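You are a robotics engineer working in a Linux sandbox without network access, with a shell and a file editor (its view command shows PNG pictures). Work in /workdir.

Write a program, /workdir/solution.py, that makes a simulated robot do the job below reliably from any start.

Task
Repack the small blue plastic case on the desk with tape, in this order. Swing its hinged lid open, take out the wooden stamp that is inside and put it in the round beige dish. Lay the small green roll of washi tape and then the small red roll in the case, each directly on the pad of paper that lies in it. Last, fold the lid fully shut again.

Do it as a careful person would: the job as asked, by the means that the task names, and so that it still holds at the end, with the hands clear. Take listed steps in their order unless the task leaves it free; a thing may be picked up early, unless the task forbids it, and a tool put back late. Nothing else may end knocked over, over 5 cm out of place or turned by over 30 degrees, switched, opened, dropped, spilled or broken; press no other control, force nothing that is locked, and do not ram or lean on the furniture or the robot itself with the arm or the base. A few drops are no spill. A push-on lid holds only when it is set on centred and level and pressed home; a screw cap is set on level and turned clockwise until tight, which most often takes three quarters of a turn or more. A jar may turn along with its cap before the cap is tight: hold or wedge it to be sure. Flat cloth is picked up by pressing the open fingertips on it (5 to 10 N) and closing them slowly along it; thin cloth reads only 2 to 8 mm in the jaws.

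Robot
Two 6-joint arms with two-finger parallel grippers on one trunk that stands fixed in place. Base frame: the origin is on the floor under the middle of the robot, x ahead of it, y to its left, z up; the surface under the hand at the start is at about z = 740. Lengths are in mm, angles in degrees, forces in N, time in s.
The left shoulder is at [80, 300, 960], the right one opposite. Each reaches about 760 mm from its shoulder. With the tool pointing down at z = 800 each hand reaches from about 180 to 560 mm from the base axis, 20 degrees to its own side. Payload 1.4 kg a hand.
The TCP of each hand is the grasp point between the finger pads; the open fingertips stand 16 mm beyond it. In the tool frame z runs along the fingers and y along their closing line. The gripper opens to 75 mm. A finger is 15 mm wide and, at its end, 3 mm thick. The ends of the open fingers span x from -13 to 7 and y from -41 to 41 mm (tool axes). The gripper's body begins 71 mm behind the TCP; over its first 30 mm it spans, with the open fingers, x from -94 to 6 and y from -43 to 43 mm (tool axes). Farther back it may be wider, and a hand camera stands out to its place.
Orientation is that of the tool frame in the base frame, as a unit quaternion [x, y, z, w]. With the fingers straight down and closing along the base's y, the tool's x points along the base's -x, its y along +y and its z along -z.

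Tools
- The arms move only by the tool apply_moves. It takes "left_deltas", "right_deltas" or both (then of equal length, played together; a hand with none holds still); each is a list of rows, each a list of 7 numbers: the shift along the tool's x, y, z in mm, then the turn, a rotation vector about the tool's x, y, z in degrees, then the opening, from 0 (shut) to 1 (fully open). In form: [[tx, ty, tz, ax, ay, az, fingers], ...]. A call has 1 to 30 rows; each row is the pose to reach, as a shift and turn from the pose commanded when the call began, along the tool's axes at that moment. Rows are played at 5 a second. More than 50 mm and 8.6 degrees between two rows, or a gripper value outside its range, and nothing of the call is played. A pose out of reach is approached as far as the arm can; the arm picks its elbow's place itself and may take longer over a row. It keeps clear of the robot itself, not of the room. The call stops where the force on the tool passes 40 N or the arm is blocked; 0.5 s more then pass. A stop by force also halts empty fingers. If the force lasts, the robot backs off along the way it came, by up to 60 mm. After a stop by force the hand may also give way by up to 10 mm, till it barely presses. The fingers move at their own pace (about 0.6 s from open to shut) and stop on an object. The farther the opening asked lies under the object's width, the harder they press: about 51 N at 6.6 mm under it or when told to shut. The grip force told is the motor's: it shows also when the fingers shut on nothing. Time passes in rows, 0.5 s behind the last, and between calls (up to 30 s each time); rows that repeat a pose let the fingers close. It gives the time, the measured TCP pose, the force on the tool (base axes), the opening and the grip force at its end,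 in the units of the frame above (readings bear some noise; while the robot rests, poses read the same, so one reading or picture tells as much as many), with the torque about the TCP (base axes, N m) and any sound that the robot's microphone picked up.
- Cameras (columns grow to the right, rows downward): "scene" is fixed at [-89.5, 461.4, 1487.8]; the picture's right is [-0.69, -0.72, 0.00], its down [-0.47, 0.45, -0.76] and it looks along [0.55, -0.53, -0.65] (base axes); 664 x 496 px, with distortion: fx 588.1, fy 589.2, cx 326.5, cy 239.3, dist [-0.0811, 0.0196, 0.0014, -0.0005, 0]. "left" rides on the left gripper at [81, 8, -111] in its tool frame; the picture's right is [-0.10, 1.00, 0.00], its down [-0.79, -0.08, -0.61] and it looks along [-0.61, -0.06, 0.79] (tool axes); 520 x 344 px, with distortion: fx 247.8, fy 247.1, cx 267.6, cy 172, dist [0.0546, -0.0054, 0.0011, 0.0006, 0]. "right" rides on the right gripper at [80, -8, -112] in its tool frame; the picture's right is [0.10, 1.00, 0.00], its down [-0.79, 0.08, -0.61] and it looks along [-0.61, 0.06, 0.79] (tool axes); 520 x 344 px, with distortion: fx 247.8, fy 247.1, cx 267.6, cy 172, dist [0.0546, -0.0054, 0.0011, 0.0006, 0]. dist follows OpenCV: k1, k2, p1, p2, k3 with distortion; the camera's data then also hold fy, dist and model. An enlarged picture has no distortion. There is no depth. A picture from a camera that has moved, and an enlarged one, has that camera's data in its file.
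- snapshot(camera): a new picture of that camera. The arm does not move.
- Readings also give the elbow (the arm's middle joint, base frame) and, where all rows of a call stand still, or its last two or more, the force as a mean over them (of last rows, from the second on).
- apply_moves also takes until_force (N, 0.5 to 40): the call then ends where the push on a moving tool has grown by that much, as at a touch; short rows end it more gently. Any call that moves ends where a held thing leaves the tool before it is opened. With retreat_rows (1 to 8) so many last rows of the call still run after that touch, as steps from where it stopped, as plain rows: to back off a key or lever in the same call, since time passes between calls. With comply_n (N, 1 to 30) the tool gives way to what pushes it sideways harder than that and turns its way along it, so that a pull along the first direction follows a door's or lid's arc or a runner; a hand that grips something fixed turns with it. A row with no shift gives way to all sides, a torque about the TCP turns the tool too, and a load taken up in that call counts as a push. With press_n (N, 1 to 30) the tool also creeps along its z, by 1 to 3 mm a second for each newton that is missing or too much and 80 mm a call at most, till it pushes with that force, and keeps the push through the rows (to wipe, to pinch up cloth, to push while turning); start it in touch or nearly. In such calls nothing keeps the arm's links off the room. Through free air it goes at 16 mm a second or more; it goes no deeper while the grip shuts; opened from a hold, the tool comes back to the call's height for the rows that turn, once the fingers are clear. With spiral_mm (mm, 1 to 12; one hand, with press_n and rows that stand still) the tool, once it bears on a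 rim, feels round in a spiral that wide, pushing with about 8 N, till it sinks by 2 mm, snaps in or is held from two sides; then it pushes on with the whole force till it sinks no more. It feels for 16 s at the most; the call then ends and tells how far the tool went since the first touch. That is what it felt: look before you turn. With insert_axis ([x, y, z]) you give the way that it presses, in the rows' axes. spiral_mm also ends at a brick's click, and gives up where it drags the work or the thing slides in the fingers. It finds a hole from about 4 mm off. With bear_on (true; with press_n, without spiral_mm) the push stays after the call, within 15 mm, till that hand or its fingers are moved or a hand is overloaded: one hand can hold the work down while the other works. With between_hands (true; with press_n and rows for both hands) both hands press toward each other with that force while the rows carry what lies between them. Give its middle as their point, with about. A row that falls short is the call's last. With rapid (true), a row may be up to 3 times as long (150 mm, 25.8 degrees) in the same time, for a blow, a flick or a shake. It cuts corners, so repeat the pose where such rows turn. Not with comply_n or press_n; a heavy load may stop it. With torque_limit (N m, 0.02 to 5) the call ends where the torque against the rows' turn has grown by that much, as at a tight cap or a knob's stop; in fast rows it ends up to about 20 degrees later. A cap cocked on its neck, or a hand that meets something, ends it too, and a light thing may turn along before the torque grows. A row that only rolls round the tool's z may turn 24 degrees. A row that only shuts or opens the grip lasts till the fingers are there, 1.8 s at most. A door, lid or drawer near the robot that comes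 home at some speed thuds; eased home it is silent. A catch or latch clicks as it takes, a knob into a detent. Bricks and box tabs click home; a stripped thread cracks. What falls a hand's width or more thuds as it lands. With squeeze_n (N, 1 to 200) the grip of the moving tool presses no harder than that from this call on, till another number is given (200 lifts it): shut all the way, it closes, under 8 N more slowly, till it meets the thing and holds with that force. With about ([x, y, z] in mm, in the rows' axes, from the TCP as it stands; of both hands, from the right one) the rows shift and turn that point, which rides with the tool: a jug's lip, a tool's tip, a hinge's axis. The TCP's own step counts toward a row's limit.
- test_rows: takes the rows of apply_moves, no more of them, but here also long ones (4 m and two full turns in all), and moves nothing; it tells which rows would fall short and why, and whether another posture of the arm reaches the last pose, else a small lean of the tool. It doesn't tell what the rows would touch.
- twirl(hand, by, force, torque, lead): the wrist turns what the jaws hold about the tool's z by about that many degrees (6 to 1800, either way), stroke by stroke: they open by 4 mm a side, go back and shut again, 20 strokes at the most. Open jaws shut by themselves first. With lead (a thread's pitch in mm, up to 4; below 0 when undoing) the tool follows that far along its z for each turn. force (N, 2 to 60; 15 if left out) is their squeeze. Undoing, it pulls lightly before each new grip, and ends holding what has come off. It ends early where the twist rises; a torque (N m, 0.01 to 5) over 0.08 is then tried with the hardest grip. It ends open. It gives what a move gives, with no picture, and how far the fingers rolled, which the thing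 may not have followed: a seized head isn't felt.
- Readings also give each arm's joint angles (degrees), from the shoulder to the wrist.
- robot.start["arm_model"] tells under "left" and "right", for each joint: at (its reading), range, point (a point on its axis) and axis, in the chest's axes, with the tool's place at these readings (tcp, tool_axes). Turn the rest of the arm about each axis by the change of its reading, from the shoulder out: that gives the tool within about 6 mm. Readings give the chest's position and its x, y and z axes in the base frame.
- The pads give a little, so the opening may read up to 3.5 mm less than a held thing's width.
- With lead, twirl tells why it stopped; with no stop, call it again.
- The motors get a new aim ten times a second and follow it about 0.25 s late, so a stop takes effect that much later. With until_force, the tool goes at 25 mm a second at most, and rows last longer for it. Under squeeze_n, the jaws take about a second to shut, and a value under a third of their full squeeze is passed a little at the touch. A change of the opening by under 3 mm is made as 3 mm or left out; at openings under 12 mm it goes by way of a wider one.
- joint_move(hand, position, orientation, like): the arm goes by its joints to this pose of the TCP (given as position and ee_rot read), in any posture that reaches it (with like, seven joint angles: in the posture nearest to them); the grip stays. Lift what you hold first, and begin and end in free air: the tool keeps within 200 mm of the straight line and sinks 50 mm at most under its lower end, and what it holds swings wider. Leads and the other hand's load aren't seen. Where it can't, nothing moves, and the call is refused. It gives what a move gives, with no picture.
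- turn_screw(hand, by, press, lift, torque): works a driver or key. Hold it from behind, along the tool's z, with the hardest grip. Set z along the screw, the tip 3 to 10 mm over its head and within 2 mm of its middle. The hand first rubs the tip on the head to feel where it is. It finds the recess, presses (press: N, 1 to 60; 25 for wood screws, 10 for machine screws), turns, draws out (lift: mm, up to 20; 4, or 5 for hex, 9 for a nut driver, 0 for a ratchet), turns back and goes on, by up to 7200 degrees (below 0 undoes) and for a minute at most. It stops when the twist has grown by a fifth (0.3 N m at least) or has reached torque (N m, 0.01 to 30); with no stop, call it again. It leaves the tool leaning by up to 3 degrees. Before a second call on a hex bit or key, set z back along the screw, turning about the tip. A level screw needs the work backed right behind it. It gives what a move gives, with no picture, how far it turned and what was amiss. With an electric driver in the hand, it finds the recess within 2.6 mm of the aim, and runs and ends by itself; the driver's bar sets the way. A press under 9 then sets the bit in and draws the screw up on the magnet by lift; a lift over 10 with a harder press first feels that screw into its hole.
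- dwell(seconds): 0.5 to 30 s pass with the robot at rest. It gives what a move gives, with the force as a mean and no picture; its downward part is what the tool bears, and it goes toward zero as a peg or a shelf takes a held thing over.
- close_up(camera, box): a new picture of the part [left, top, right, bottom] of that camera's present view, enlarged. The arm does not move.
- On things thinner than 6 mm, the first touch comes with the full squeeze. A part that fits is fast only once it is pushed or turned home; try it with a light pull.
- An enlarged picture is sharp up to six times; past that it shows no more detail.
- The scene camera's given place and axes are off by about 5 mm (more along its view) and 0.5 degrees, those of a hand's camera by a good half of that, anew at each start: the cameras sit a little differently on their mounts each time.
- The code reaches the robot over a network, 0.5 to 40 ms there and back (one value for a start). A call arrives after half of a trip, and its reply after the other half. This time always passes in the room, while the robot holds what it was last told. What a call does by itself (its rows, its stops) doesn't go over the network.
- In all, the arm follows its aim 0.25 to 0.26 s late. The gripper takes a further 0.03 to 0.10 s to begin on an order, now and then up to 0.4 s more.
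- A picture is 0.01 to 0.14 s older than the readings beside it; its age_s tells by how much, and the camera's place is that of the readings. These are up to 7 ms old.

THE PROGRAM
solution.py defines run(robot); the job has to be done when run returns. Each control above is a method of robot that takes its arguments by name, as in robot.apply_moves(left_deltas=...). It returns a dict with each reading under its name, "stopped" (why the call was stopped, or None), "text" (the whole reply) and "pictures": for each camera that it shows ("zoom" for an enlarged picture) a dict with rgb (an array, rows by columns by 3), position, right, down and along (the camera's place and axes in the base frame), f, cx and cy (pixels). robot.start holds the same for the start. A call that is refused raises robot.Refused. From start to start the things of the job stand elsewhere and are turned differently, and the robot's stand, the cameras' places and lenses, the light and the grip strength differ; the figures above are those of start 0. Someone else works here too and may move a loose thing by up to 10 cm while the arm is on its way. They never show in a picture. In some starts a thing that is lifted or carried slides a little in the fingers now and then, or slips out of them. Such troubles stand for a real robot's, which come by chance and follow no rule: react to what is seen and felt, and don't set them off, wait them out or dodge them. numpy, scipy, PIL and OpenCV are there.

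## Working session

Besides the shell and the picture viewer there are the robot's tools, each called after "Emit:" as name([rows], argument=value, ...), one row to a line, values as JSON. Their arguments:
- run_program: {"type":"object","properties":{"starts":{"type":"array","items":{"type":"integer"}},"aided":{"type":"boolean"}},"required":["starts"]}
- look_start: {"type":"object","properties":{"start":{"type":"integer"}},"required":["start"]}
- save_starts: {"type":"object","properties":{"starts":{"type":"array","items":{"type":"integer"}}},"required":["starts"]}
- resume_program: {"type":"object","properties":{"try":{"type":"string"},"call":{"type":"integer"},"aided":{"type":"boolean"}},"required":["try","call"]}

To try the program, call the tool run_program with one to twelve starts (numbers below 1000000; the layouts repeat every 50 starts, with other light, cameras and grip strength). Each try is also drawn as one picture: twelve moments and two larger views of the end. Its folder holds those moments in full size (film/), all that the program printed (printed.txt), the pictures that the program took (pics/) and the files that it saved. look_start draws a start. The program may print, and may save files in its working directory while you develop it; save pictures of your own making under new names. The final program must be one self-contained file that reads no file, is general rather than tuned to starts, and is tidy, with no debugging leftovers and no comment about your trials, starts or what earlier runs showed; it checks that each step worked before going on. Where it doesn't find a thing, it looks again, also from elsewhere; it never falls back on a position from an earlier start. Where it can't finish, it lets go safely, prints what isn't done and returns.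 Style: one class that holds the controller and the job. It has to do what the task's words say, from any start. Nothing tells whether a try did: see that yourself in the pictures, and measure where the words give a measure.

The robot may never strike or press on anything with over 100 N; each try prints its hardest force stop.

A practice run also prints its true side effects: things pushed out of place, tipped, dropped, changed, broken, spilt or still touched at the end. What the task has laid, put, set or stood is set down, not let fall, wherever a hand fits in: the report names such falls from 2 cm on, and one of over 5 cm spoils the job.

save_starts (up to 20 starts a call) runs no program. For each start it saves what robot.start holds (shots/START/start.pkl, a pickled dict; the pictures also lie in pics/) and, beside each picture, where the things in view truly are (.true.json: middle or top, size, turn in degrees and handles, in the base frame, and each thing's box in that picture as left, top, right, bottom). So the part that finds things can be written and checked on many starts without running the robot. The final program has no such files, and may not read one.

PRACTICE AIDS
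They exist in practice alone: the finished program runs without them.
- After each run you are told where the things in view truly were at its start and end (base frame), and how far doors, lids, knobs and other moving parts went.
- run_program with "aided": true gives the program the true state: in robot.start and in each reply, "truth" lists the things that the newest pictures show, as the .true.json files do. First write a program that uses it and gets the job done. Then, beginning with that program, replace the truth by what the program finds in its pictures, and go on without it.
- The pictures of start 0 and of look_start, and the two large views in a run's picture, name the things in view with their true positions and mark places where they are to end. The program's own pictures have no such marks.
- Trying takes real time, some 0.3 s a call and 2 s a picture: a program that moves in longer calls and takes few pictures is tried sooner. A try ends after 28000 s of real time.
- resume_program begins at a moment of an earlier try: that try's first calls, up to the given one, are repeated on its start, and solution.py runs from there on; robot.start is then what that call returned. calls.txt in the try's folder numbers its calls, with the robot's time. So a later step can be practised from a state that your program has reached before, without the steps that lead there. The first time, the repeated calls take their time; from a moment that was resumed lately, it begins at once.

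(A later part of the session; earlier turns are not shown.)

Emit:
run_program(starts=[9,18,11,12,13,14,15,16], aided=true)

```text
start 9: the program ran to its end; ended at 297 s after 154 calls; force stops 0; side effects: none; picture: runs/043_start9/film.png
truly, at the start (base frame, mm): autumn leaves project case lid middle [459.0, 70.0, 798.0], turned to -0.0 degrees (shut 0.0, open 170.0); rubber stamp middle [460.0, 70.0, 771.0], turned -180.0 degrees; sorting dish middle [397.0, 280.0, 758.0], turned -35.0 degrees; washi tape middle [510.0, -100.0, 747.0], turned 38.0 degrees; paper pad middle [460.0, 70.0, 750.0], turned -90.0 degrees; washi tape middle [416.0, -107.0, 747.0], turned -38.0 degrees; class card middle [400.0, -330.0, 741.0], turned -180.0 degrees; sequin packet middle [536.0, 485.0, 875.0], turned 179.0 degrees; sequin packet middle [532.0, 487.0, 846.0], turned 180.0 degrees; sequin packet middle [536.0, 486.0, 817.0], turned 178.0 degrees; basket middle [535.0, 490.0, 802.0], turned -90.0 degrees; sequin packet middle [531.0, 493.0, 788.0], turned -179.0 degrees; stapler arm middle [635.0, 339.0, 781.0], turned to -0.0 degrees (shut 0.0, open 9.0); project case middle [460.0, 70.0, 768.0], turned -90.0 degrees; coloured pencil middle [648.0, 214.0, 910.0], turned -176.0 degrees; sequin packet middle [532.0, 489.0, 759.0], turned -178.0 degrees
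truly, at the end (base frame, mm): autumn leaves project case lid middle [454.0, 73.0, 798.0], turned to -0.0 degrees (shut 0.0, open 170.0); rubber stamp middle [391.0, 284.0, 760.0], turned -178.0 degrees; sorting dish middle [396.0, 282.0, 758.0], turned -35.0 degrees; washi tape middle [440.0, 96.0, 763.0], turned 46.0 degrees; paper pad middle [465.0, 74.0, 750.0], turned -87.0 degrees; washi tape middle [480.0, 52.0, 763.0], turned -76.0 degrees; sequin packet middle [536.0, 485.0, 875.0], turned 179.0 degrees; class card middle [400.0, -330.0, 741.0], turned -180.0 degrees; sequin packet middle [536.0, 486.0, 817.0], turned 178.0 degrees; basket middle [535.0, 490.0, 802.0], turned -90.0 degrees; gel pen middle [655.0, -109.0, 979.0], turned -31.0 degrees; gel pen middle [667.0, -140.0, 1006.0], turned -177.0 degrees; gel pen middle [670.0, -218.0, 1006.0], turned 180.0 degrees; gel pen middle [670.0, -250.0, 1006.0], turned 180.0 degrees; stapler arm middle [635.0, 339.0, 781.0], turned to -0.0 degrees (shut 0.0, open 9.0); coloured pencil middle [648.0, 214.0, 910.0], turned -176.0 degrees
truly, parts that move: autumn leaves project case lid turns from 0 (shut) to 170 (open) degrees: -0 at the start, -0 to 103.8 on the way, -0 at the end; stapler arm turns from 0 (shut) to 9 (open) degrees: -0 at the start, -0 to -0 on the way, -0 at the end
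The case is repacked and shut.

start 18: the program ran to its end; ended at 302 s after 153 calls; force stops 0; side effects: none; picture: runs/043_start18/film.png
truly, at the start (base frame, mm): autumn leaves project case lid middle [459.0, 70.0, 798.0], turned to -0.0 degrees (shut 0.0, open 170.0); rubber stamp middle [460.0, 70.0, 771.0], turned -180.0 degrees; sorting dish middle [485.0, 274.0, 758.0], turned 81.0 degrees; washi tape middle [433.0, -56.0, 747.0], turned -54.0 degrees; paper pad middle [460.0, 70.0, 750.0], turned -90.0 degrees; washi tape middle [555.0, -144.0, 747.0], turned 126.0 degrees; class card middle [400.0, -330.0, 741.0], turned -180.0 degrees; sequin packet middle [536.0, 485.0, 875.0], turned 179.0 degrees; sequin packet middle [532.0, 487.0, 846.0], turned 180.0 degrees; sequin packet middle [536.0, 486.0, 817.0], turned 178.0 degrees; basket middle [535.0, 490.0, 802.0], turned -90.0 degrees; sequin packet middle [531.0, 493.0, 788.0], turned -179.0 degrees; stapler arm middle [635.0, 339.0, 781.0], turned to -0.0 degrees (shut 0.0, open 9.0); sequin packet middle [532.0, 489.0, 759.0], turned -178.0 degrees; coloured pencil middle [648.0, 214.0, 910.0], turned -176.0 degrees; coloured pencil middle [646.0, 198.0, 910.0], turned -117.0 degrees
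truly, at the end (base frame, mm): autumn leaves project case lid middle [453.0, 72.0, 798.0], turned to -0.0 degrees (shut 0.0, open 170.0); rubber stamp middle [475.0, 275.0, 760.0], turned 179.0 degrees; sorting dish middle [481.0, 276.0, 758.0], turned 79.0 degrees; washi tape middle [442.0, 94.0, 763.0], turned -104.0 degrees; paper pad middle [464.0, 71.0, 750.0], turned -92.0 degrees; washi tape middle [476.0, 49.0, 763.0], turned 95.0 degrees; sequin packet middle [536.0, 485.0, 875.0], turned 179.0 degrees; sequin packet middle [532.0, 487.0, 846.0], turned 180.0 degrees; class card middle [400.0, -330.0, 741.0], turned -180.0 degrees; sequin packet middle [536.0, 486.0, 817.0], turned 178.0 degrees; basket middle [535.0, 490.0, 802.0], turned -90.0 degrees; sequin packet middle [531.0, 493.0, 788.0], turned -179.0 degrees; coloured pencil middle [648.0, 214.0, 910.0], turned -176.0 degrees; stapler arm middle [635.0, 339.0, 781.0], turned to -0.0 degrees (shut 0.0, open 9.0); coloured pencil middle [646.0, 198.0, 910.0], turned -117.0 degrees; gel pen middle [655.0, -109.0, 979.0], turned -31.0 degrees
truly, parts that move: autumn leaves project case lid turns from 0 (shut) to 170 (open) degrees: -0 at the start, -0 to 104.2 on the way, -0 at the end; stapler arm turns from 0 (shut) to 9 (open) degrees: -0 at the start, -0 to -0 on the way, -0 at the end
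The case is repacked and shut.

start 11: the program ran to its end; ended at 305 s after 156 calls; force stops 0; side effects: none; picture: runs/043_start11/film.png
truly, at the start (base frame, mm): autumn leaves project case lid middle [459.0, 20.0, 798.0], turned to -0.0 degrees (shut 0.0, open 170.0); rubber stamp middle [460.0, 20.0, 771.0], turned -180.0 degrees; sorting dish middle [439.0, 201.0, 758.0], turned -173.0 degrees; washi tape middle [420.0, -260.0, 747.0], turned 124.0 degrees; paper pad middle [460.0, 20.0, 750.0], turned -90.0 degrees; washi tape middle [564.0, -263.0, 747.0], turned 62.0 degrees; class card middle [400.0, -380.0, 741.0], turned -180.0 degrees; sequin packet middle [536.0, 435.0, 875.0], turned 179.0 degrees; sequin packet middle [532.0, 437.0, 846.0], turned 180.0 degrees; sequin packet middle [536.0, 436.0, 817.0], turned 178.0 degrees; basket middle [535.0, 440.0, 802.0], turned -90.0 degrees; sequin packet middle [531.0, 443.0, 788.0], turned -179.0 degrees; sequin packet middle [532.0, 439.0, 759.0], turned -178.0 degrees; stapler arm middle [635.0, 289.0, 781.0], turned to -0.0 degrees (shut 0.0, open 9.0); stapler middle [635.0, 290.0, 756.0], turned -100.0 degrees; coloured pencil middle [648.0, 164.0, 910.0], turned -176.0 degrees
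truly, at the end (base frame, mm): autumn leaves project case lid middle [454.0, 20.0, 798.0], turned to -0.0 degrees (shut 0.0, open 170.0); rubber stamp middle [430.0, 204.0, 760.0], turned 169.0 degrees; sorting dish middle [437.0, 202.0, 758.0], turned -172.0 degrees; washi tape middle [441.0, 43.0, 763.0], turned 131.0 degrees; paper pad middle [466.0, 20.0, 750.0], turned -93.0 degrees; washi tape middle [478.0, -4.0, 763.0], turned 52.0 degrees; sequin packet middle [536.0, 435.0, 875.0], turned 179.0 degrees; sequin packet middle [532.0, 437.0, 846.0], turned 180.0 degrees; class card middle [400.0, -380.0, 741.0], turned -180.0 degrees; basket middle [535.0, 440.0, 802.0], turned -90.0 degrees; coloured pencil middle [648.0, 164.0, 910.0], turned -176.0 degrees; stapler arm middle [635.0, 289.0, 781.0], turned to -0.0 degrees (shut 0.0, open 9.0); coloured pencil middle [646.0, 148.0, 910.0], turned -117.0 degrees; gel pen middle [655.0, -159.0, 979.0], turned -31.0 degrees; coloured pencil middle [662.0, 170.0, 910.0], turned 124.0 degrees; gel pen middle [670.0, -268.0, 1006.0], turned 180.0 degrees
truly, parts that move: autumn leaves project case lid turns from 0 (shut) to 170 (open) degrees: -0 at the start, -0 to 103.9 on the way, -0 at the end; stapler arm turns from 0 (shut) to 9 (open) degrees: -0 at the start, -0 to -0 on the way, -0 at the end
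The case is repacked and shut.

start 12: the program ran to its end; ended at 302 s after 156 calls; force stops 0; side effects: none; picture: runs/043_start12/film.png
truly, at the start (base frame, mm): autumn leaves project case lid middle [459.0, 70.0, 798.0], turned to -0.0 degrees (shut 0.0, open 170.0); rubber stamp middle [460.0, 70.0, 771.0], turned -180.0 degrees; sorting dish middle [510.0, 279.0, 758.0], turned 161.0 degrees; washi tape middle [440.0, -172.0, 747.0], turned -99.0 degrees; paper pad middle [460.0, 70.0, 750.0], turned -90.0 degrees; washi tape middle [522.0, -296.0, 747.0], turned -87.0 degrees; class card middle [400.0, -330.0, 741.0], turned -180.0 degrees; sequin packet middle [536.0, 485.0, 875.0], turned 179.0 degrees; sequin packet middle [532.0, 487.0, 846.0], turned 180.0 degrees; sequin packet middle [536.0, 486.0, 817.0], turned 178.0 degrees; basket middle [535.0, 490.0, 802.0], turned -90.0 degrees; sequin packet middle [531.0, 493.0, 788.0], turned -179.0 degrees; stapler arm middle [635.0, 339.0, 781.0], turned to -0.0 degrees (shut 0.0, open 9.0); coloured pencil middle [648.0, 214.0, 910.0], turned -176.0 degrees; sequin packet middle [532.0, 489.0, 759.0], turned -178.0 degrees; coloured pencil middle [646.0, 198.0, 910.0], turned -117.0 degrees
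truly, at the end (base frame, mm): autumn leaves project case lid middle [452.0, 70.0, 798.0], turned to -0.0 degrees (shut 0.0, open 170.0); rubber stamp middle [500.0, 283.0, 760.0], turned -180.0 degrees; sorting dish middle [506.0, 282.0, 758.0], turned 157.0 degrees; washi tape middle [436.0, 93.0, 763.0], turned -95.0 degrees; paper pad middle [464.0, 70.0, 750.0], turned -92.0 degrees; washi tape middle [476.0, 47.0, 763.0], turned -100.0 degrees; sequin packet middle [536.0, 485.0, 875.0], turned 179.0 degrees; class card middle [400.0, -330.0, 741.0], turned -180.0 degrees; sequin packet middle [532.0, 487.0, 846.0], turned 180.0 degrees; sequin packet middle [536.0, 486.0, 817.0], turned 178.0 degrees; basket middle [535.0, 490.0, 802.0], turned -90.0 degrees; sequin packet middle [531.0, 493.0, 788.0], turned -179.0 degrees; sequin packet middle [532.0, 489.0, 759.0], turned -178.0 degrees; gel pen middle [655.0, -109.0, 979.0], turned -31.0 degrees; gel pen middle [670.0, -218.0, 1006.0], turned 180.0 degrees; gel pen middle [667.0, -140.0, 1006.0], turned -177.0 degrees
truly, parts that move: autumn leaves project case lid turns from 0 (shut) to 170 (open) degrees: -0 at the start, -0 to 103.7 on the way, -0 at the end; stapler arm turns from 0 (shut) to 9 (open) degrees: -0 at the start, -0 to -0 on the way, -0 at the end
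The case is repacked and shut.

start 13: the program ran to its end; ended at 302 s after 156 calls; force stops 0; side effects: none; picture: runs/043_start13/film.png
truly, at the start (base frame, mm): autumn leaves project case lid middle [459.0, 20.0, 798.0], turned to -0.0 degrees (shut 0.0, open 170.0); rubber stamp middle [460.0, 20.0, 771.0], turned -180.0 degrees; sorting dish middle [445.0, 194.0, 758.0], turned 31.0 degrees; washi tape middle [417.0, -184.0, 747.0], turned 164.0 degrees; paper pad middle [460.0, 20.0, 750.0], turned -90.0 degrees; washi tape middle [496.0, -359.0, 747.0], turned -106.0 degrees; class card middle [400.0, -380.0, 741.0], turned -180.0 degrees; sequin packet middle [536.0, 435.0, 875.0], turned 179.0 degrees; sequin packet middle [532.0, 437.0, 846.0], turned 180.0 degrees; sequin packet middle [536.0, 436.0, 817.0], turned 178.0 degrees; basket middle [535.0, 440.0, 802.0], turned -90.0 degrees; sequin packet middle [531.0, 443.0, 788.0], turned -179.0 degrees; sequin packet middle [532.0, 439.0, 759.0], turned -178.0 degrees; stapler arm middle [635.0, 289.0, 781.0], turned to -0.0 degrees (shut 0.0, open 9.0); stapler middle [635.0, 290.0, 756.0], turned -100.0 degrees; coloured pencil middle [648.0, 164.0, 910.0], turned -176.0 degrees
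truly, at the end (base frame, mm): autumn leaves project case lid middle [450.0, 23.0, 798.0], turned to -0.0 degrees (shut 0.0, open 170.0); rubber stamp middle [444.0, 195.0, 760.0], turned 161.0 degrees; sorting dish middle [448.0, 194.0, 758.0], turned 31.0 degrees; washi tape middle [434.0, 44.0, 763.0], turned 167.0 degrees; paper pad middle [462.0, 24.0, 750.0], turned -88.0 degrees; washi tape middle [475.0, 1.0, 763.0], turned -75.0 degrees; sequin packet middle [536.0, 435.0, 875.0], turned 179.0 degrees; sequin packet middle [532.0, 437.0, 846.0], turned 180.0 degrees; class card middle [400.0, -380.0, 741.0], turned -180.0 degrees; sequin packet middle [536.0, 436.0, 817.0], turned 178.0 degrees; basket middle [535.0, 440.0, 802.0], turned -90.0 degrees; sequin packet middle [532.0, 439.0, 759.0], turned -178.0 degrees; gel pen middle [655.0, -159.0, 979.0], turned -31.0 degrees; gel pen middle [670.0, -268.0, 1006.0], turned 180.0 degrees; gel pen middle [667.0, -190.0, 1006.0], turned -177.0 degrees; coloured pencil middle [648.0, 164.0, 910.0], turned -176.0 degrees
truly, parts that move: autumn leaves project case lid turns from 0 (shut) to 170 (open) degrees: -0 at the start, -0 to 103.8 on the way, -0 at the end; stapler arm turns from 0 (shut) to 9 (open) degrees: -0 at the start, -0 to -0 on the way, -0 at the end
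The case is repacked and shut.

start 14: the program ran to its end; ended at 306 s after 160 calls; force stops 0; side effects: none; picture: runs/043_start14/film.png
truly, at the start (base frame, mm): autumn leaves project case lid middle [459.0, 20.0, 798.0], turned to -0.0 degrees (shut 0.0, open 170.0); rubber stamp middle [460.0, 20.0, 771.0], turned -180.0 degrees; sorting dish middle [468.0, 213.0, 758.0], turned 120.0 degrees; washi tape middle [346.0, -214.0, 747.0], turned -94.0 degrees; paper pad middle [460.0, 20.0, 750.0], turned -90.0 degrees; washi tape middle [516.0, -193.0, 747.0], turned -42.0 degrees; class card middle [400.0, -380.0, 741.0], turned -180.0 degrees; sequin packet middle [536.0, 435.0, 875.0], turned 179.0 degrees; sequin packet middle [532.0, 437.0, 846.0], turned 180.0 degrees; sequin packet middle [536.0, 436.0, 817.0], turned 178.0 degrees; basket middle [535.0, 440.0, 802.0], turned -90.0 degrees; sequin packet middle [531.0, 443.0, 788.0], turned -179.0 degrees; sequin packet middle [532.0, 439.0, 759.0], turned -178.0 degrees; stapler arm middle [635.0, 289.0, 781.0], turned to -0.0 degrees (shut 0.0, open 9.0); stapler middle [635.0, 290.0, 756.0], turned -100.0 degrees; coloured pencil middle [648.0, 164.0, 910.0], turned -176.0 degrees
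truly, at the end (base frame, mm): autumn leaves project case lid middle [454.0, 18.0, 798.0], turned to -0.0 degrees (shut 0.0, open 170.0); rubber stamp middle [460.0, 219.0, 760.0], turned 169.0 degrees; sorting dish middle [466.0, 216.0, 758.0], turned 119.0 degrees; washi tape middle [440.0, 41.0, 763.0], turned -126.0 degrees; paper pad middle [465.0, 19.0, 750.0], turned -92.0 degrees; washi tape middle [476.0, -4.0, 763.0], turned -68.0 degrees; sequin packet middle [536.0, 435.0, 875.0], turned 179.0 degrees; sequin packet middle [532.0, 437.0, 846.0], turned 180.0 degrees; class card middle [400.0, -380.0, 741.0], turned -180.0 degrees; sequin packet middle [536.0, 436.0, 817.0], turned 178.0 degrees; basket middle [535.0, 440.0, 802.0], turned -90.0 degrees; sequin packet middle [531.0, 443.0, 788.0], turned -179.0 degrees; sequin packet middle [532.0, 439.0, 759.0], turned -178.0 degrees; coloured pencil middle [648.0, 164.0, 910.0], turned -176.0 degrees; stapler arm middle [635.0, 289.0, 781.0], turned to -0.0 degrees (shut 0.0, open 9.0); gel pen middle [655.0, -159.0, 979.0], turned -31.0 degrees
truly, parts that move: autumn leaves project case lid turns from 0 (shut) to 170 (open) degrees: -0 at the start, -0 to 104.2 on the way, -0 at the end; stapler arm turns from 0 (shut) to 9 (open) degrees: -0 at the start, -0 to -0 on the way, -0 at the end
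The case is repacked and shut.

start 15: the program ran to its end; ended at 296 s after 153 calls; force stops 0; side effects: none; picture: runs/043_start15/film.png
truly, at the start (base frame, mm): autumn leaves project case lid middle [409.0, 20.0, 798.0], turned to -0.0 degrees (shut 0.0, open 170.0); rubber stamp middle [410.0, 20.0, 771.0], turned -180.0 degrees; sorting dish middle [418.0, 209.0, 758.0], turned -1.0 degrees; washi tape middle [298.0, -228.0, 747.0], turned 104.0 degrees; paper pad middle [410.0, 20.0, 750.0], turned -90.0 degrees; washi tape middle [431.0, -190.0, 747.0], turned 169.0 degrees; sequin packet middle [486.0, 435.0, 875.0], turned 179.0 degrees; sequin packet middle [482.0, 437.0, 846.0], turned 180.0 degrees; class card middle [350.0, -380.0, 741.0], turned -180.0 degrees; sequin packet middle [486.0, 436.0, 817.0], turned 178.0 degrees; basket middle [485.0, 440.0, 802.0], turned -90.0 degrees; sequin packet middle [481.0, 443.0, 788.0], turned -179.0 degrees; sequin packet middle [482.0, 439.0, 759.0], turned -178.0 degrees; stapler arm middle [585.0, 289.0, 781.0], turned to -0.0 degrees (shut 0.0, open 9.0); stapler middle [585.0, 290.0, 756.0], turned -100.0 degrees; coloured pencil middle [598.0, 164.0, 910.0], turned -176.0 degrees
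truly, at the end (base frame, mm): autumn leaves project case lid middle [404.0, 20.0, 798.0], turned to -0.0 degrees (shut 0.0, open 170.0); rubber stamp middle [413.0, 211.0, 760.0], turned 169.0 degrees; sorting dish middle [419.0, 210.0, 758.0], turned -3.0 degrees; washi tape middle [390.0, 43.0, 763.0], turned 52.0 degrees; paper pad middle [416.0, 19.0, 750.0], turned -92.0 degrees; washi tape middle [428.0, -4.0, 763.0], turned 138.0 degrees; sequin packet middle [486.0, 435.0, 875.0], turned 179.0 degrees; sequin packet middle [482.0, 437.0, 846.0], turned 180.0 degrees; sequin packet middle [486.0, 436.0, 817.0], turned 178.0 degrees; class card middle [350.0, -380.0, 741.0], turned -180.0 degrees; basket middle [485.0, 440.0, 802.0], turned -90.0 degrees; coloured pencil middle [598.0, 164.0, 910.0], turned -176.0 degrees; stapler arm middle [585.0, 289.0, 781.0], turned to -0.0 degrees (shut 0.0, open 9.0); gel pen middle [605.0, -159.0, 979.0], turned -31.0 degrees; coloured pencil middle [596.0, 148.0, 910.0], turned -117.0 degrees; gel pen middle [620.0, -268.0, 1006.0], turned 180.0 degrees
truly, parts that move: autumn leaves project case lid turns from 0 (shut) to 170 (open) degrees: -0 at the start, -0 to 103.1 on the way, -0 at the end; stapler arm turns from 0 (shut) to 9 (open) degrees: -0 at the start, -0 to -0 on the way, -0 at the end
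The case is repacked and shut.

start 16: the program ran to its end; ended at 305 s after 161 calls; force stops 0; side effects: none; picture: runs/043_start16/film.png
truly, at the start (base frame, mm): autumn leaves project case lid middle [459.0, -30.0, 798.0], turned to -0.0 degrees (shut 0.0, open 170.0); rubber stamp middle [460.0, -30.0, 771.0], turned -180.0 degrees; sorting dish middle [476.0, 162.0, 758.0], turned 40.0 degrees; washi tape middle [412.0, -244.0, 747.0], turned 83.0 degrees; paper pad middle [460.0, -30.0, 750.0], turned -90.0 degrees; washi tape middle [445.0, -324.0, 747.0], turned -167.0 degrees; sequin packet middle [536.0, 385.0, 875.0], turned 179.0 degrees; sequin packet middle [532.0, 387.0, 846.0], turned 180.0 degrees; sequin packet middle [536.0, 386.0, 817.0], turned 178.0 degrees; sequin packet middle [531.0, 393.0, 788.0], turned -179.0 degrees; basket middle [535.0, 390.0, 802.0], turned -90.0 degrees; class card middle [400.0, -430.0, 741.0], turned -180.0 degrees; sequin packet middle [532.0, 389.0, 759.0], turned -178.0 degrees; stapler arm middle [635.0, 239.0, 781.0], turned to -0.0 degrees (shut 0.0, open 9.0); stapler middle [635.0, 240.0, 756.0], turned -100.0 degrees; gel pen middle [655.0, -209.0, 979.0], turned -31.0 degrees
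truly, at the end (base frame, mm): autumn leaves project case lid middle [451.0, -28.0, 798.0], turned to -0.0 degrees (shut 0.0, open 170.0); rubber stamp middle [467.0, 168.0, 760.0], turned 161.0 degrees; sorting dish middle [473.0, 166.0, 758.0], turned 39.0 degrees; washi tape middle [435.0, -7.0, 763.0], turned 93.0 degrees; paper pad middle [462.0, -28.0, 750.0], turned -88.0 degrees; washi tape middle [474.0, -50.0, 763.0], turned -173.0 degrees; sequin packet middle [536.0, 385.0, 875.0], turned 179.0 degrees; sequin packet middle [532.0, 387.0, 846.0], turned 180.0 degrees; class card middle [401.0, -429.0, 741.0], turned 180.0 degrees; sequin packet middle [536.0, 386.0, 817.0], turned 178.0 degrees; basket middle [535.0, 390.0, 802.0], turned -90.0 degrees; sequin packet middle [531.0, 393.0, 788.0], turned -179.0 degrees; sequin packet middle [532.0, 389.0, 759.0], turned -178.0 degrees; coloured pencil middle [648.0, 114.0, 910.0], turned -176.0 degrees; stapler arm middle [635.0, 239.0, 781.0], turned to -0.0 degrees (shut 0.0, open 9.0); coloured pencil middle [646.0, 98.0, 910.0], turned -117.0 degrees
truly, parts that move: autumn leaves project case lid turns from 0 (shut) to 170 (open) degrees: -0 at the start, -0 to 103.8 on the way, -0 at the end; stapler arm turns from 0 (shut) to 9 (open) degrees: -0 at the start, -0 to -0 on the way, -0 at the end
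The case is repacked and shut.
```

Emit:
run_program(starts=[17,22,23,24,25,26,28,29], aided=true)

```text
start 17: the program ran to its end; ended at 315 s after 165 calls; force stops 0; side effects: none; picture: runs/044_start17/film.png
truly, at the start (base frame, mm): autumn leaves project case lid middle [459.0, -30.0, 798.0], turned to -0.0 degrees (shut 0.0, open 170.0); rubber stamp middle [460.0, -30.0, 771.0], turned -180.0 degrees; sorting dish middle [427.0, 137.0, 758.0], turned -139.0 degrees; washi tape middle [484.0, -169.0, 747.0], turned -113.0 degrees; paper pad middle [460.0, -30.0, 750.0], turned -90.0 degrees; washi tape middle [541.0, -400.0, 747.0], turned 125.0 degrees; sequin packet middle [536.0, 385.0, 875.0], turned 179.0 degrees; sequin packet middle [532.0, 387.0, 846.0], turned 180.0 degrees; sequin packet middle [536.0, 386.0, 817.0], turned 178.0 degrees; sequin packet middle [531.0, 393.0, 788.0], turned -179.0 degrees; basket middle [535.0, 390.0, 802.0], turned -90.0 degrees; class card middle [400.0, -430.0, 741.0], turned -180.0 degrees; sequin packet middle [532.0, 389.0, 759.0], turned -178.0 degrees; stapler arm middle [635.0, 239.0, 781.0], turned to -0.0 degrees (shut 0.0, open 9.0); stapler middle [635.0, 240.0, 756.0], turned -100.0 degrees; gel pen middle [655.0, -209.0, 979.0], turned -31.0 degrees
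truly, at the end (base frame, mm): autumn leaves project case lid middle [449.0, -34.0, 798.0], turned to -0.0 degrees (shut 0.0, open 170.0); rubber stamp middle [418.0, 138.0, 760.0], turned 161.0 degrees; sorting dish middle [424.0, 137.0, 758.0], turned -139.0 degrees; washi tape middle [433.0, -12.0, 763.0], turned -115.0 degrees; paper pad middle [460.0, -33.0, 750.0], turned -89.0 degrees; washi tape middle [475.0, -56.0, 763.0], turned 125.0 degrees; sequin packet middle [536.0, 385.0, 875.0], turned 179.0 degrees; class card middle [400.0, -430.0, 741.0], turned -180.0 degrees; sequin packet middle [532.0, 387.0, 846.0], turned 180.0 degrees; basket middle [535.0, 390.0, 802.0], turned -90.0 degrees; gel pen middle [655.0, -209.0, 979.0], turned -31.0 degrees; gel pen middle [670.0, -318.0, 1006.0], turned 180.0 degrees; coloured pencil middle [648.0, 114.0, 910.0], turned -176.0 degrees; gel pen middle [667.0, -240.0, 1006.0], turned -177.0 degrees; stapler arm middle [635.0, 239.0, 781.0], turned to -0.0 degrees (shut 0.0, open 9.0); gel pen middle [670.0, -350.0, 1006.0], turned 180.0 degrees
truly, parts that move: autumn leaves project case lid turns from 0 (shut) to 170 (open) degrees: -0 at the start, -0 to 103.7 on the way, -0 at the end; stapler arm turns from 0 (shut) to 9 (open) degrees: -0 at the start, -0 to -0 on the way, -0 at the end
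Trying to lay the green roll in the case: the green is no longer where it was
The case is repacked and shut.

start 22: the program ran to its end; ended at 302 s after 158 calls; force stops 0; side effects: none; picture: runs/044_start22/film.png
truly, at the start (base frame, mm): autumn leaves project case lid middle [459.0, 20.0, 798.0], turned to -0.0 degrees (shut 0.0, open 170.0); rubber stamp middle [460.0, 20.0, 771.0], turned -180.0 degrees; sorting dish middle [443.0, 200.0, 758.0], turned 11.0 degrees; washi tape middle [375.0, -256.0, 747.0], turned 16.0 degrees; paper pad middle [460.0, 20.0, 750.0], turned -90.0 degrees; washi tape middle [496.0, -120.0, 747.0], turned -47.0 degrees; class card middle [400.0, -380.0, 741.0], turned -180.0 degrees; sequin packet middle [536.0, 435.0, 875.0], turned 179.0 degrees; sequin packet middle [532.0, 437.0, 846.0], turned 180.0 degrees; sequin packet middle [536.0, 436.0, 817.0], turned 178.0 degrees; basket middle [535.0, 440.0, 802.0], turned -90.0 degrees; sequin packet middle [531.0, 443.0, 788.0], turned -179.0 degrees; sequin packet middle [532.0, 439.0, 759.0], turned -178.0 degrees; stapler arm middle [635.0, 289.0, 781.0], turned to -0.0 degrees (shut 0.0, open 9.0); stapler middle [635.0, 290.0, 756.0], turned -100.0 degrees; coloured pencil middle [648.0, 164.0, 910.0], turned -176.0 degrees
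truly, at the end (base frame, mm): autumn leaves project case lid middle [453.0, 19.0, 798.0], turned to -0.0 degrees (shut 0.0, open 170.0); rubber stamp middle [435.0, 203.0, 760.0], turned 169.0 degrees; sorting dish middle [442.0, 201.0, 758.0], turned 11.0 degrees; washi tape middle [439.0, 40.0, 763.0], turned 25.0 degrees; paper pad middle [465.0, 18.0, 750.0], turned -92.0 degrees; washi tape middle [479.0, -8.0, 763.0], turned -125.0 degrees; sequin packet middle [536.0, 435.0, 875.0], turned 179.0 degrees; sequin packet middle [532.0, 437.0, 846.0], turned 180.0 degrees; class card middle [400.0, -380.0, 741.0], turned -180.0 degrees; sequin packet middle [536.0, 436.0, 817.0], turned 178.0 degrees; basket middle [535.0, 440.0, 802.0], turned -90.0 degrees; stapler arm middle [635.0, 289.0, 781.0], turned to -0.0 degrees (shut 0.0, open 9.0); coloured pencil middle [648.0, 164.0, 910.0], turned -176.0 degrees; coloured pencil middle [646.0, 148.0, 910.0], turned -117.0 degrees; gel pen middle [655.0, -159.0, 979.0], turned -31.0 degrees; coloured pencil middle [662.0, 170.0, 910.0], turned 124.0 degrees
truly, parts that move: autumn leaves project case lid turns from 0 (shut) to 170 (open) degrees: -0 at the start, -0 to 104.4 on the way, -0 at the end; stapler arm turns from 0 (shut) to 9 (open) degrees: -0 at the start, -0 to -0 on the way, -0 at the end
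The case is repacked and shut.

start 23: the program ran to its end; ended at 302 s after 158 calls; force stops 0; side effects: none; picture: runs/044_start23/film.png
truly, at the start (base frame, mm): autumn leaves project case lid middle [409.0, 20.0, 798.0], turned to -0.0 degrees (shut 0.0, open 170.0); rubber stamp middle [410.0, 20.0, 771.0], turned -180.0 degrees; sorting dish middle [344.0, 201.0, 758.0], turned 106.0 degrees; washi tape middle [428.0, -149.0, 747.0], turned -63.0 degrees; paper pad middle [410.0, 20.0, 750.0], turned -90.0 degrees; washi tape middle [413.0, -232.0, 747.0], turned -152.0 degrees; sequin packet middle [486.0, 435.0, 875.0], turned 179.0 degrees; sequin packet middle [482.0, 437.0, 846.0], turned 180.0 degrees; class card middle [350.0, -380.0, 741.0], turned -180.0 degrees; sequin packet middle [486.0, 436.0, 817.0], turned 178.0 degrees; basket middle [485.0, 440.0, 802.0], turned -90.0 degrees; sequin packet middle [481.0, 443.0, 788.0], turned -179.0 degrees; sequin packet middle [482.0, 439.0, 759.0], turned -178.0 degrees; stapler arm middle [585.0, 289.0, 781.0], turned to -0.0 degrees (shut 0.0, open 9.0); stapler middle [585.0, 290.0, 756.0], turned -100.0 degrees; coloured pencil middle [598.0, 164.0, 910.0], turned -176.0 degrees
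truly, at the end (base frame, mm): autumn leaves project case lid middle [404.0, 21.0, 798.0], turned to -0.0 degrees (shut 0.0, open 170.0); rubber stamp middle [336.0, 205.0, 760.0], turned 127.0 degrees; sorting dish middle [341.0, 201.0, 758.0], turned 105.0 degrees; washi tape middle [391.0, 43.0, 763.0], turned -63.0 degrees; paper pad middle [415.0, 20.0, 750.0], turned -93.0 degrees; washi tape middle [428.0, -5.0, 763.0], turned -172.0 degrees; sequin packet middle [486.0, 435.0, 875.0], turned 179.0 degrees; sequin packet middle [482.0, 437.0, 846.0], turned 180.0 degrees; sequin packet middle [486.0, 436.0, 817.0], turned 178.0 degrees; class card middle [350.0, -380.0, 741.0], turned -180.0 degrees; basket middle [485.0, 440.0, 802.0], turned -90.0 degrees; sequin packet middle [481.0, 443.0, 788.0], turned -179.0 degrees; sequin packet middle [482.0, 439.0, 759.0], turned -178.0 degrees; stapler arm middle [585.0, 289.0, 781.0], turned to -0.0 degrees (shut 0.0, open 9.0); pen cup middle [610.0, 155.0, 890.0], turned 180.0 degrees; stapler middle [585.0, 290.0, 756.0], turned -100.0 degrees
truly, parts that move: autumn leaves project case lid turns from 0 (shut) to 170 (open) degrees: -0 at the start, -0 to 104.1 on the way, -0 at the end; stapler arm turns from 0 (shut) to 9 (open) degrees: -0 at the start, -0 to -0 on the way, -0 at the end
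The case is repacked and shut.

start 24: the program ran to its end; ended at 305 s after 167 calls; force stops 0; side effects: none; picture: runs/044_start24/film.png
truly, at the start (base frame, mm): autumn leaves project case lid middle [509.0, 20.0, 798.0], turned to -0.0 degrees (shut 0.0, open 170.0); rubber stamp middle [510.0, 20.0, 771.0], turned -180.0 degrees; sorting dish middle [422.0, 351.0, 758.0], turned 169.0 degrees; washi tape middle [438.0, -132.0, 747.0], turned 81.0 degrees; paper pad middle [510.0, 20.0, 750.0], turned -90.0 degrees; washi tape middle [515.0, -234.0, 747.0], turned -27.0 degrees; class card middle [450.0, -380.0, 741.0], turned -180.0 degrees; sequin packet middle [586.0, 435.0, 875.0], turned 179.0 degrees; sequin packet middle [582.0, 437.0, 846.0], turned 180.0 degrees; sequin packet middle [586.0, 436.0, 817.0], turned 178.0 degrees; sequin packet middle [581.0, 443.0, 788.0], turned -179.0 degrees; basket middle [585.0, 440.0, 802.0], turned -90.0 degrees; sequin packet middle [582.0, 439.0, 759.0], turned -178.0 degrees; stapler arm middle [685.0, 289.0, 781.0], turned to -0.0 degrees (shut 0.0, open 9.0); stapler middle [685.0, 290.0, 756.0], turned -100.0 degrees; project case middle [510.0, 20.0, 768.0], turned -90.0 degrees
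truly, at the end (base frame, mm): autumn leaves project case lid middle [487.0, 23.0, 798.0], turned to -0.0 degrees (shut 0.0, open 170.0); rubber stamp middle [417.0, 352.0, 760.0], turned -171.0 degrees; sorting dish middle [421.0, 352.0, 758.0], turned 168.0 degrees; washi tape middle [471.0, 46.0, 763.0], turned 82.0 degrees; paper pad middle [499.0, 23.0, 750.0], turned -90.0 degrees; washi tape middle [512.0, 3.0, 763.0], turned -47.0 degrees; sequin packet middle [586.0, 435.0, 875.0], turned 179.0 degrees; sequin packet middle [582.0, 437.0, 846.0], turned 180.0 degrees; class card middle [450.0, -380.0, 741.0], turned -180.0 degrees; sequin packet middle [586.0, 436.0, 817.0], turned 178.0 degrees; basket middle [585.0, 440.0, 802.0], turned -90.0 degrees; sequin packet middle [581.0, 443.0, 788.0], turned -179.0 degrees; sequin packet middle [582.0, 439.0, 759.0], turned -178.0 degrees; coloured pencil middle [698.0, 164.0, 910.0], turned -176.0 degrees; stapler arm middle [685.0, 289.0, 781.0], turned to -0.0 degrees (shut 0.0, open 9.0); gel pen middle [705.0, -159.0, 979.0], turned -31.0 degrees
truly, parts that move: autumn leaves project case lid turns from 0 (shut) to 170 (open) degrees: -0 at the start, -0 to 104.9 on the way, -0 at the end; stapler arm turns from 0 (shut) to 9 (open) degrees: -0 at the start, -0 to -0 on the way, -0 at the end
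The case is repacked and shut.

start 25: the program ran to its end; ended at 300 s after 163 calls; force stops 0; side effects: none; picture: runs/044_start25/film.png
truly, at the start (base frame, mm): autumn leaves project case lid middle [459.0, 20.0, 798.0], turned to -0.0 degrees (shut 0.0, open 170.0); rubber stamp middle [460.0, 20.0, 771.0], turned -180.0 degrees; sorting dish middle [424.0, 233.0, 758.0], turned -99.0 degrees; washi tape middle [396.0, -175.0, 747.0], turned 17.0 degrees; paper pad middle [460.0, 20.0, 750.0], turned -90.0 degrees; washi tape middle [556.0, -230.0, 747.0], turned 137.0 degrees; class card middle [400.0, -380.0, 741.0], turned -180.0 degrees; sequin packet middle [536.0, 435.0, 875.0], turned 179.0 degrees; sequin packet middle [532.0, 437.0, 846.0], turned 180.0 degrees; sequin packet middle [536.0, 436.0, 817.0], turned 178.0 degrees; basket middle [535.0, 440.0, 802.0], turned -90.0 degrees; sequin packet middle [531.0, 443.0, 788.0], turned -179.0 degrees; sequin packet middle [532.0, 439.0, 759.0], turned -178.0 degrees; stapler arm middle [635.0, 289.0, 781.0], turned to -0.0 degrees (shut 0.0, open 9.0); stapler middle [635.0, 290.0, 756.0], turned -100.0 degrees; coloured pencil middle [648.0, 164.0, 910.0], turned -176.0 degrees
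truly, at the end (base frame, mm): autumn leaves project case lid middle [455.0, 22.0, 798.0], turned to -0.0 degrees (shut 0.0, open 170.0); rubber stamp middle [424.0, 234.0, 760.0], turned 171.0 degrees; sorting dish middle [428.0, 233.0, 758.0], turned -98.0 degrees; washi tape middle [440.0, 44.0, 763.0], turned 14.0 degrees; paper pad middle [466.0, 22.0, 750.0], turned -92.0 degrees; washi tape middle [477.0, -2.0, 763.0], turned 115.0 degrees; sequin packet middle [536.0, 435.0, 875.0], turned 179.0 degrees; sequin packet middle [532.0, 437.0, 846.0], turned 180.0 degrees; class card middle [400.0, -380.0, 741.0], turned -180.0 degrees; sequin packet middle [536.0, 436.0, 817.0], turned 178.0 degrees; basket middle [535.0, 440.0, 802.0], turned -90.0 degrees; sequin packet middle [531.0, 443.0, 788.0], turned -179.0 degrees; sequin packet middle [532.0, 439.0, 759.0], turned -178.0 degrees; gel pen middle [655.0, -159.0, 979.0], turned -31.0 degrees; coloured pencil middle [648.0, 164.0, 910.0], turned -176.0 degrees; stapler arm middle [635.0, 289.0, 781.0], turned to -0.0 degrees (shut 0.0, open 9.0)
truly, parts that move: autumn leaves project case lid turns from 0 (shut) to 170 (open) degrees: -0 at the start, -0 to 104.9 on the way, -0 at the end; stapler arm turns from 0 (shut) to 9 (open) degrees: -0 at the start, -0 to -0 on the way, -0 at the end
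The case is repacked and shut.

start 26: the program ran to its end; ended at 339 s after 186 calls; force stops 0; side effects: none; picture: runs/044_start26/film.png
truly, at the start (base frame, mm): autumn leaves project case lid middle [459.0, -30.0, 798.0], turned to -0.0 degrees (shut 0.0, open 170.0); rubber stamp middle [460.0, -30.0, 771.0], turned -180.0 degrees; sorting dish middle [368.0, 204.0, 758.0], turned -87.0 degrees; washi tape middle [491.0, -215.0, 747.0], turned 29.0 degrees; paper pad middle [460.0, -30.0, 750.0], turned -90.0 degrees; washi tape middle [528.0, -305.0, 747.0], turned -160.0 degrees; sequin packet middle [536.0, 385.0, 875.0], turned 179.0 degrees; sequin packet middle [532.0, 387.0, 846.0], turned 180.0 degrees; sequin packet middle [536.0, 386.0, 817.0], turned 178.0 degrees; sequin packet middle [531.0, 393.0, 788.0], turned -179.0 degrees; basket middle [535.0, 390.0, 802.0], turned -90.0 degrees; class card middle [400.0, -430.0, 741.0], turned -180.0 degrees; sequin packet middle [532.0, 389.0, 759.0], turned -178.0 degrees; stapler arm middle [635.0, 239.0, 781.0], turned to -0.0 degrees (shut 0.0, open 9.0); stapler middle [635.0, 240.0, 756.0], turned -100.0 degrees; gel pen middle [655.0, -209.0, 979.0], turned -31.0 degrees
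truly, at the end (base frame, mm): autumn leaves project case lid middle [450.0, -31.0, 798.0], turned to -0.0 degrees (shut 0.0, open 170.0); rubber stamp middle [365.0, 208.0, 760.0], turned 162.0 degrees; sorting dish middle [371.0, 205.0, 758.0], turned -88.0 degrees; washi tape middle [434.0, -10.0, 763.0], turned 44.0 degrees; paper pad middle [462.0, -31.0, 750.0], turned -88.0 degrees; washi tape middle [474.0, -51.0, 763.0], turned 167.0 degrees; sequin packet middle [536.0, 385.0, 875.0], turned 179.0 degrees; sequin packet middle [532.0, 387.0, 846.0], turned 180.0 degrees; class card middle [400.0, -430.0, 741.0], turned -180.0 degrees; sequin packet middle [536.0, 386.0, 817.0], turned 178.0 degrees; basket middle [535.0, 390.0, 802.0], turned -90.0 degrees; sequin packet middle [531.0, 393.0, 788.0], turned -179.0 degrees; sequin packet middle [532.0, 389.0, 759.0], turned -178.0 degrees; gel pen middle [655.0, -209.0, 979.0], turned -31.0 degrees; gel pen middle [667.0, -240.0, 1006.0], turned -177.0 degrees; coloured pencil middle [648.0, 114.0, 910.0], turned -176.0 degrees
truly, parts that move: autumn leaves project case lid turns from 0 (shut) to 170 (open) degrees: -0 at the start, -0 to 104.4 on the way, -0 at the end; stapler arm turns from 0 (shut) to 9 (open) degrees: -0 at the start, -0 to -0 on the way, -0 at the end
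Trying to put the stamp in the dish: the stamp is no longer where it was
Trying to lay the green roll in the case: stopped in row 6 (right hand): the held thing left the tool; the commanded pose is now the measured one
Trying to lay the red roll in the case: the red is no longer where it was
The case is repacked and shut.

start 28: the program ran to its end; ended at 295 s after 154 calls; force stops 0; side effects: none; picture: runs/044_start28/film.png
truly, at the start (base frame, mm): autumn leaves project case lid middle [459.0, 70.0, 798.0], turned to -0.0 degrees (shut 0.0, open 170.0); rubber stamp middle [460.0, 70.0, 771.0], turned -180.0 degrees; sorting dish middle [376.0, 291.0, 758.0], turned 14.0 degrees; washi tape middle [506.0, -93.0, 747.0], turned -68.0 degrees; paper pad middle [460.0, 70.0, 750.0], turned -90.0 degrees; washi tape middle [531.0, -295.0, 747.0], turned -155.0 degrees; class card middle [400.0, -330.0, 741.0], turned -180.0 degrees; sequin packet middle [536.0, 485.0, 875.0], turned 179.0 degrees; sequin packet middle [532.0, 487.0, 846.0], turned 180.0 degrees; sequin packet middle [536.0, 486.0, 817.0], turned 178.0 degrees; basket middle [535.0, 490.0, 802.0], turned -90.0 degrees; sequin packet middle [531.0, 493.0, 788.0], turned -179.0 degrees; stapler arm middle [635.0, 339.0, 781.0], turned to -0.0 degrees (shut 0.0, open 9.0); coloured pencil middle [648.0, 214.0, 910.0], turned -176.0 degrees; sequin packet middle [532.0, 489.0, 759.0], turned -178.0 degrees; project case middle [460.0, 70.0, 768.0], turned -90.0 degrees
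truly, at the end (base frame, mm): autumn leaves project case lid middle [449.0, 70.0, 798.0], turned to -0.0 degrees (shut 0.0, open 170.0); rubber stamp middle [371.0, 293.0, 760.0], turned -178.0 degrees; sorting dish middle [377.0, 292.0, 758.0], turned 15.0 degrees; washi tape middle [433.0, 92.0, 763.0], turned -72.0 degrees; paper pad middle [461.0, 70.0, 750.0], turned -92.0 degrees; washi tape middle [471.0, 46.0, 763.0], turned -169.0 degrees; sequin packet middle [536.0, 485.0, 875.0], turned 179.0 degrees; class card middle [400.0, -330.0, 741.0], turned -180.0 degrees; sequin packet middle [532.0, 487.0, 846.0], turned 180.0 degrees; sequin packet middle [536.0, 486.0, 817.0], turned 178.0 degrees; basket middle [535.0, 490.0, 802.0], turned -90.0 degrees; sequin packet middle [531.0, 493.0, 788.0], turned -179.0 degrees; sequin packet middle [532.0, 489.0, 759.0], turned -178.0 degrees; gel pen middle [655.0, -109.0, 979.0], turned -31.0 degrees; gel pen middle [670.0, -218.0, 1006.0], turned 180.0 degrees; gel pen middle [667.0, -140.0, 1006.0], turned -177.0 degrees
truly, parts that move: autumn leaves project case lid turns from 0 (shut) to 170 (open) degrees: -0 at the start, -0 to 104.1 on the way, -0 at the end; stapler arm turns from 0 (shut) to 9 (open) degrees: -0 at the start, -0 to -0 on the way, -0 at the end
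The case is repacked and shut.

start 29: the program ran to its end; ended at 300 s after 157 calls; force stops 0; side effects: none; picture: runs/044_start29/film.png
truly, at the start (base frame, mm): autumn leaves project case lid middle [459.0, 20.0, 798.0], turned to -0.0 degrees (shut 0.0, open 170.0); rubber stamp middle [460.0, 20.0, 771.0], turned -180.0 degrees; sorting dish middle [475.0, 209.0, 758.0], turned 96.0 degrees; washi tape middle [346.0, -229.0, 747.0], turned 132.0 degrees; paper pad middle [460.0, 20.0, 750.0], turned -90.0 degrees; washi tape middle [524.0, -220.0, 747.0], turned 32.0 degrees; class card middle [400.0, -380.0, 741.0], turned -180.0 degrees; sequin packet middle [536.0, 435.0, 875.0], turned 179.0 degrees; sequin packet middle [532.0, 437.0, 846.0], turned 180.0 degrees; sequin packet middle [536.0, 436.0, 817.0], turned 178.0 degrees; basket middle [535.0, 440.0, 802.0], turned -90.0 degrees; sequin packet middle [531.0, 443.0, 788.0], turned -179.0 degrees; sequin packet middle [532.0, 439.0, 759.0], turned -178.0 degrees; stapler arm middle [635.0, 289.0, 781.0], turned to -0.0 degrees (shut 0.0, open 9.0); stapler middle [635.0, 290.0, 756.0], turned -100.0 degrees; coloured pencil middle [648.0, 164.0, 910.0], turned -176.0 degrees
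truly, at the end (base frame, mm): autumn leaves project case lid middle [450.0, 23.0, 798.0], turned to -0.0 degrees (shut 0.0, open 170.0); rubber stamp middle [472.0, 215.0, 760.0], turned 168.0 degrees; sorting dish middle [476.0, 211.0, 758.0], turned 94.0 degrees; washi tape middle [436.0, 45.0, 763.0], turned 111.0 degrees; paper pad middle [461.0, 23.0, 750.0], turned -92.0 degrees; washi tape middle [473.0, 1.0, 763.0], turned 10.0 degrees; sequin packet middle [536.0, 435.0, 875.0], turned 179.0 degrees; sequin packet middle [532.0, 437.0, 846.0], turned 180.0 degrees; class card middle [400.0, -380.0, 741.0], turned -180.0 degrees; sequin packet middle [536.0, 436.0, 817.0], turned 178.0 degrees; basket middle [535.0, 440.0, 802.0], turned -90.0 degrees; stapler arm middle [635.0, 289.0, 781.0], turned to -0.0 degrees (shut 0.0, open 9.0); coloured pencil middle [648.0, 164.0, 910.0], turned -176.0 degrees; gel pen middle [655.0, -159.0, 979.0], turned -31.0 degrees; coloured pencil middle [646.0, 148.0, 910.0], turned -117.0 degrees; gel pen middle [667.0, -190.0, 1006.0], turned -177.0 degrees
truly, parts that move: autumn leaves project case lid turns from 0 (shut) to 170 (open) degrees: -0 at the start, -0 to 104.4 on the way, -0 at the end; stapler arm turns from 0 (shut) to 9 (open) degrees: -0 at the start, -0 to -0 on the way, -0 at the end
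The case is repacked and shut.
```

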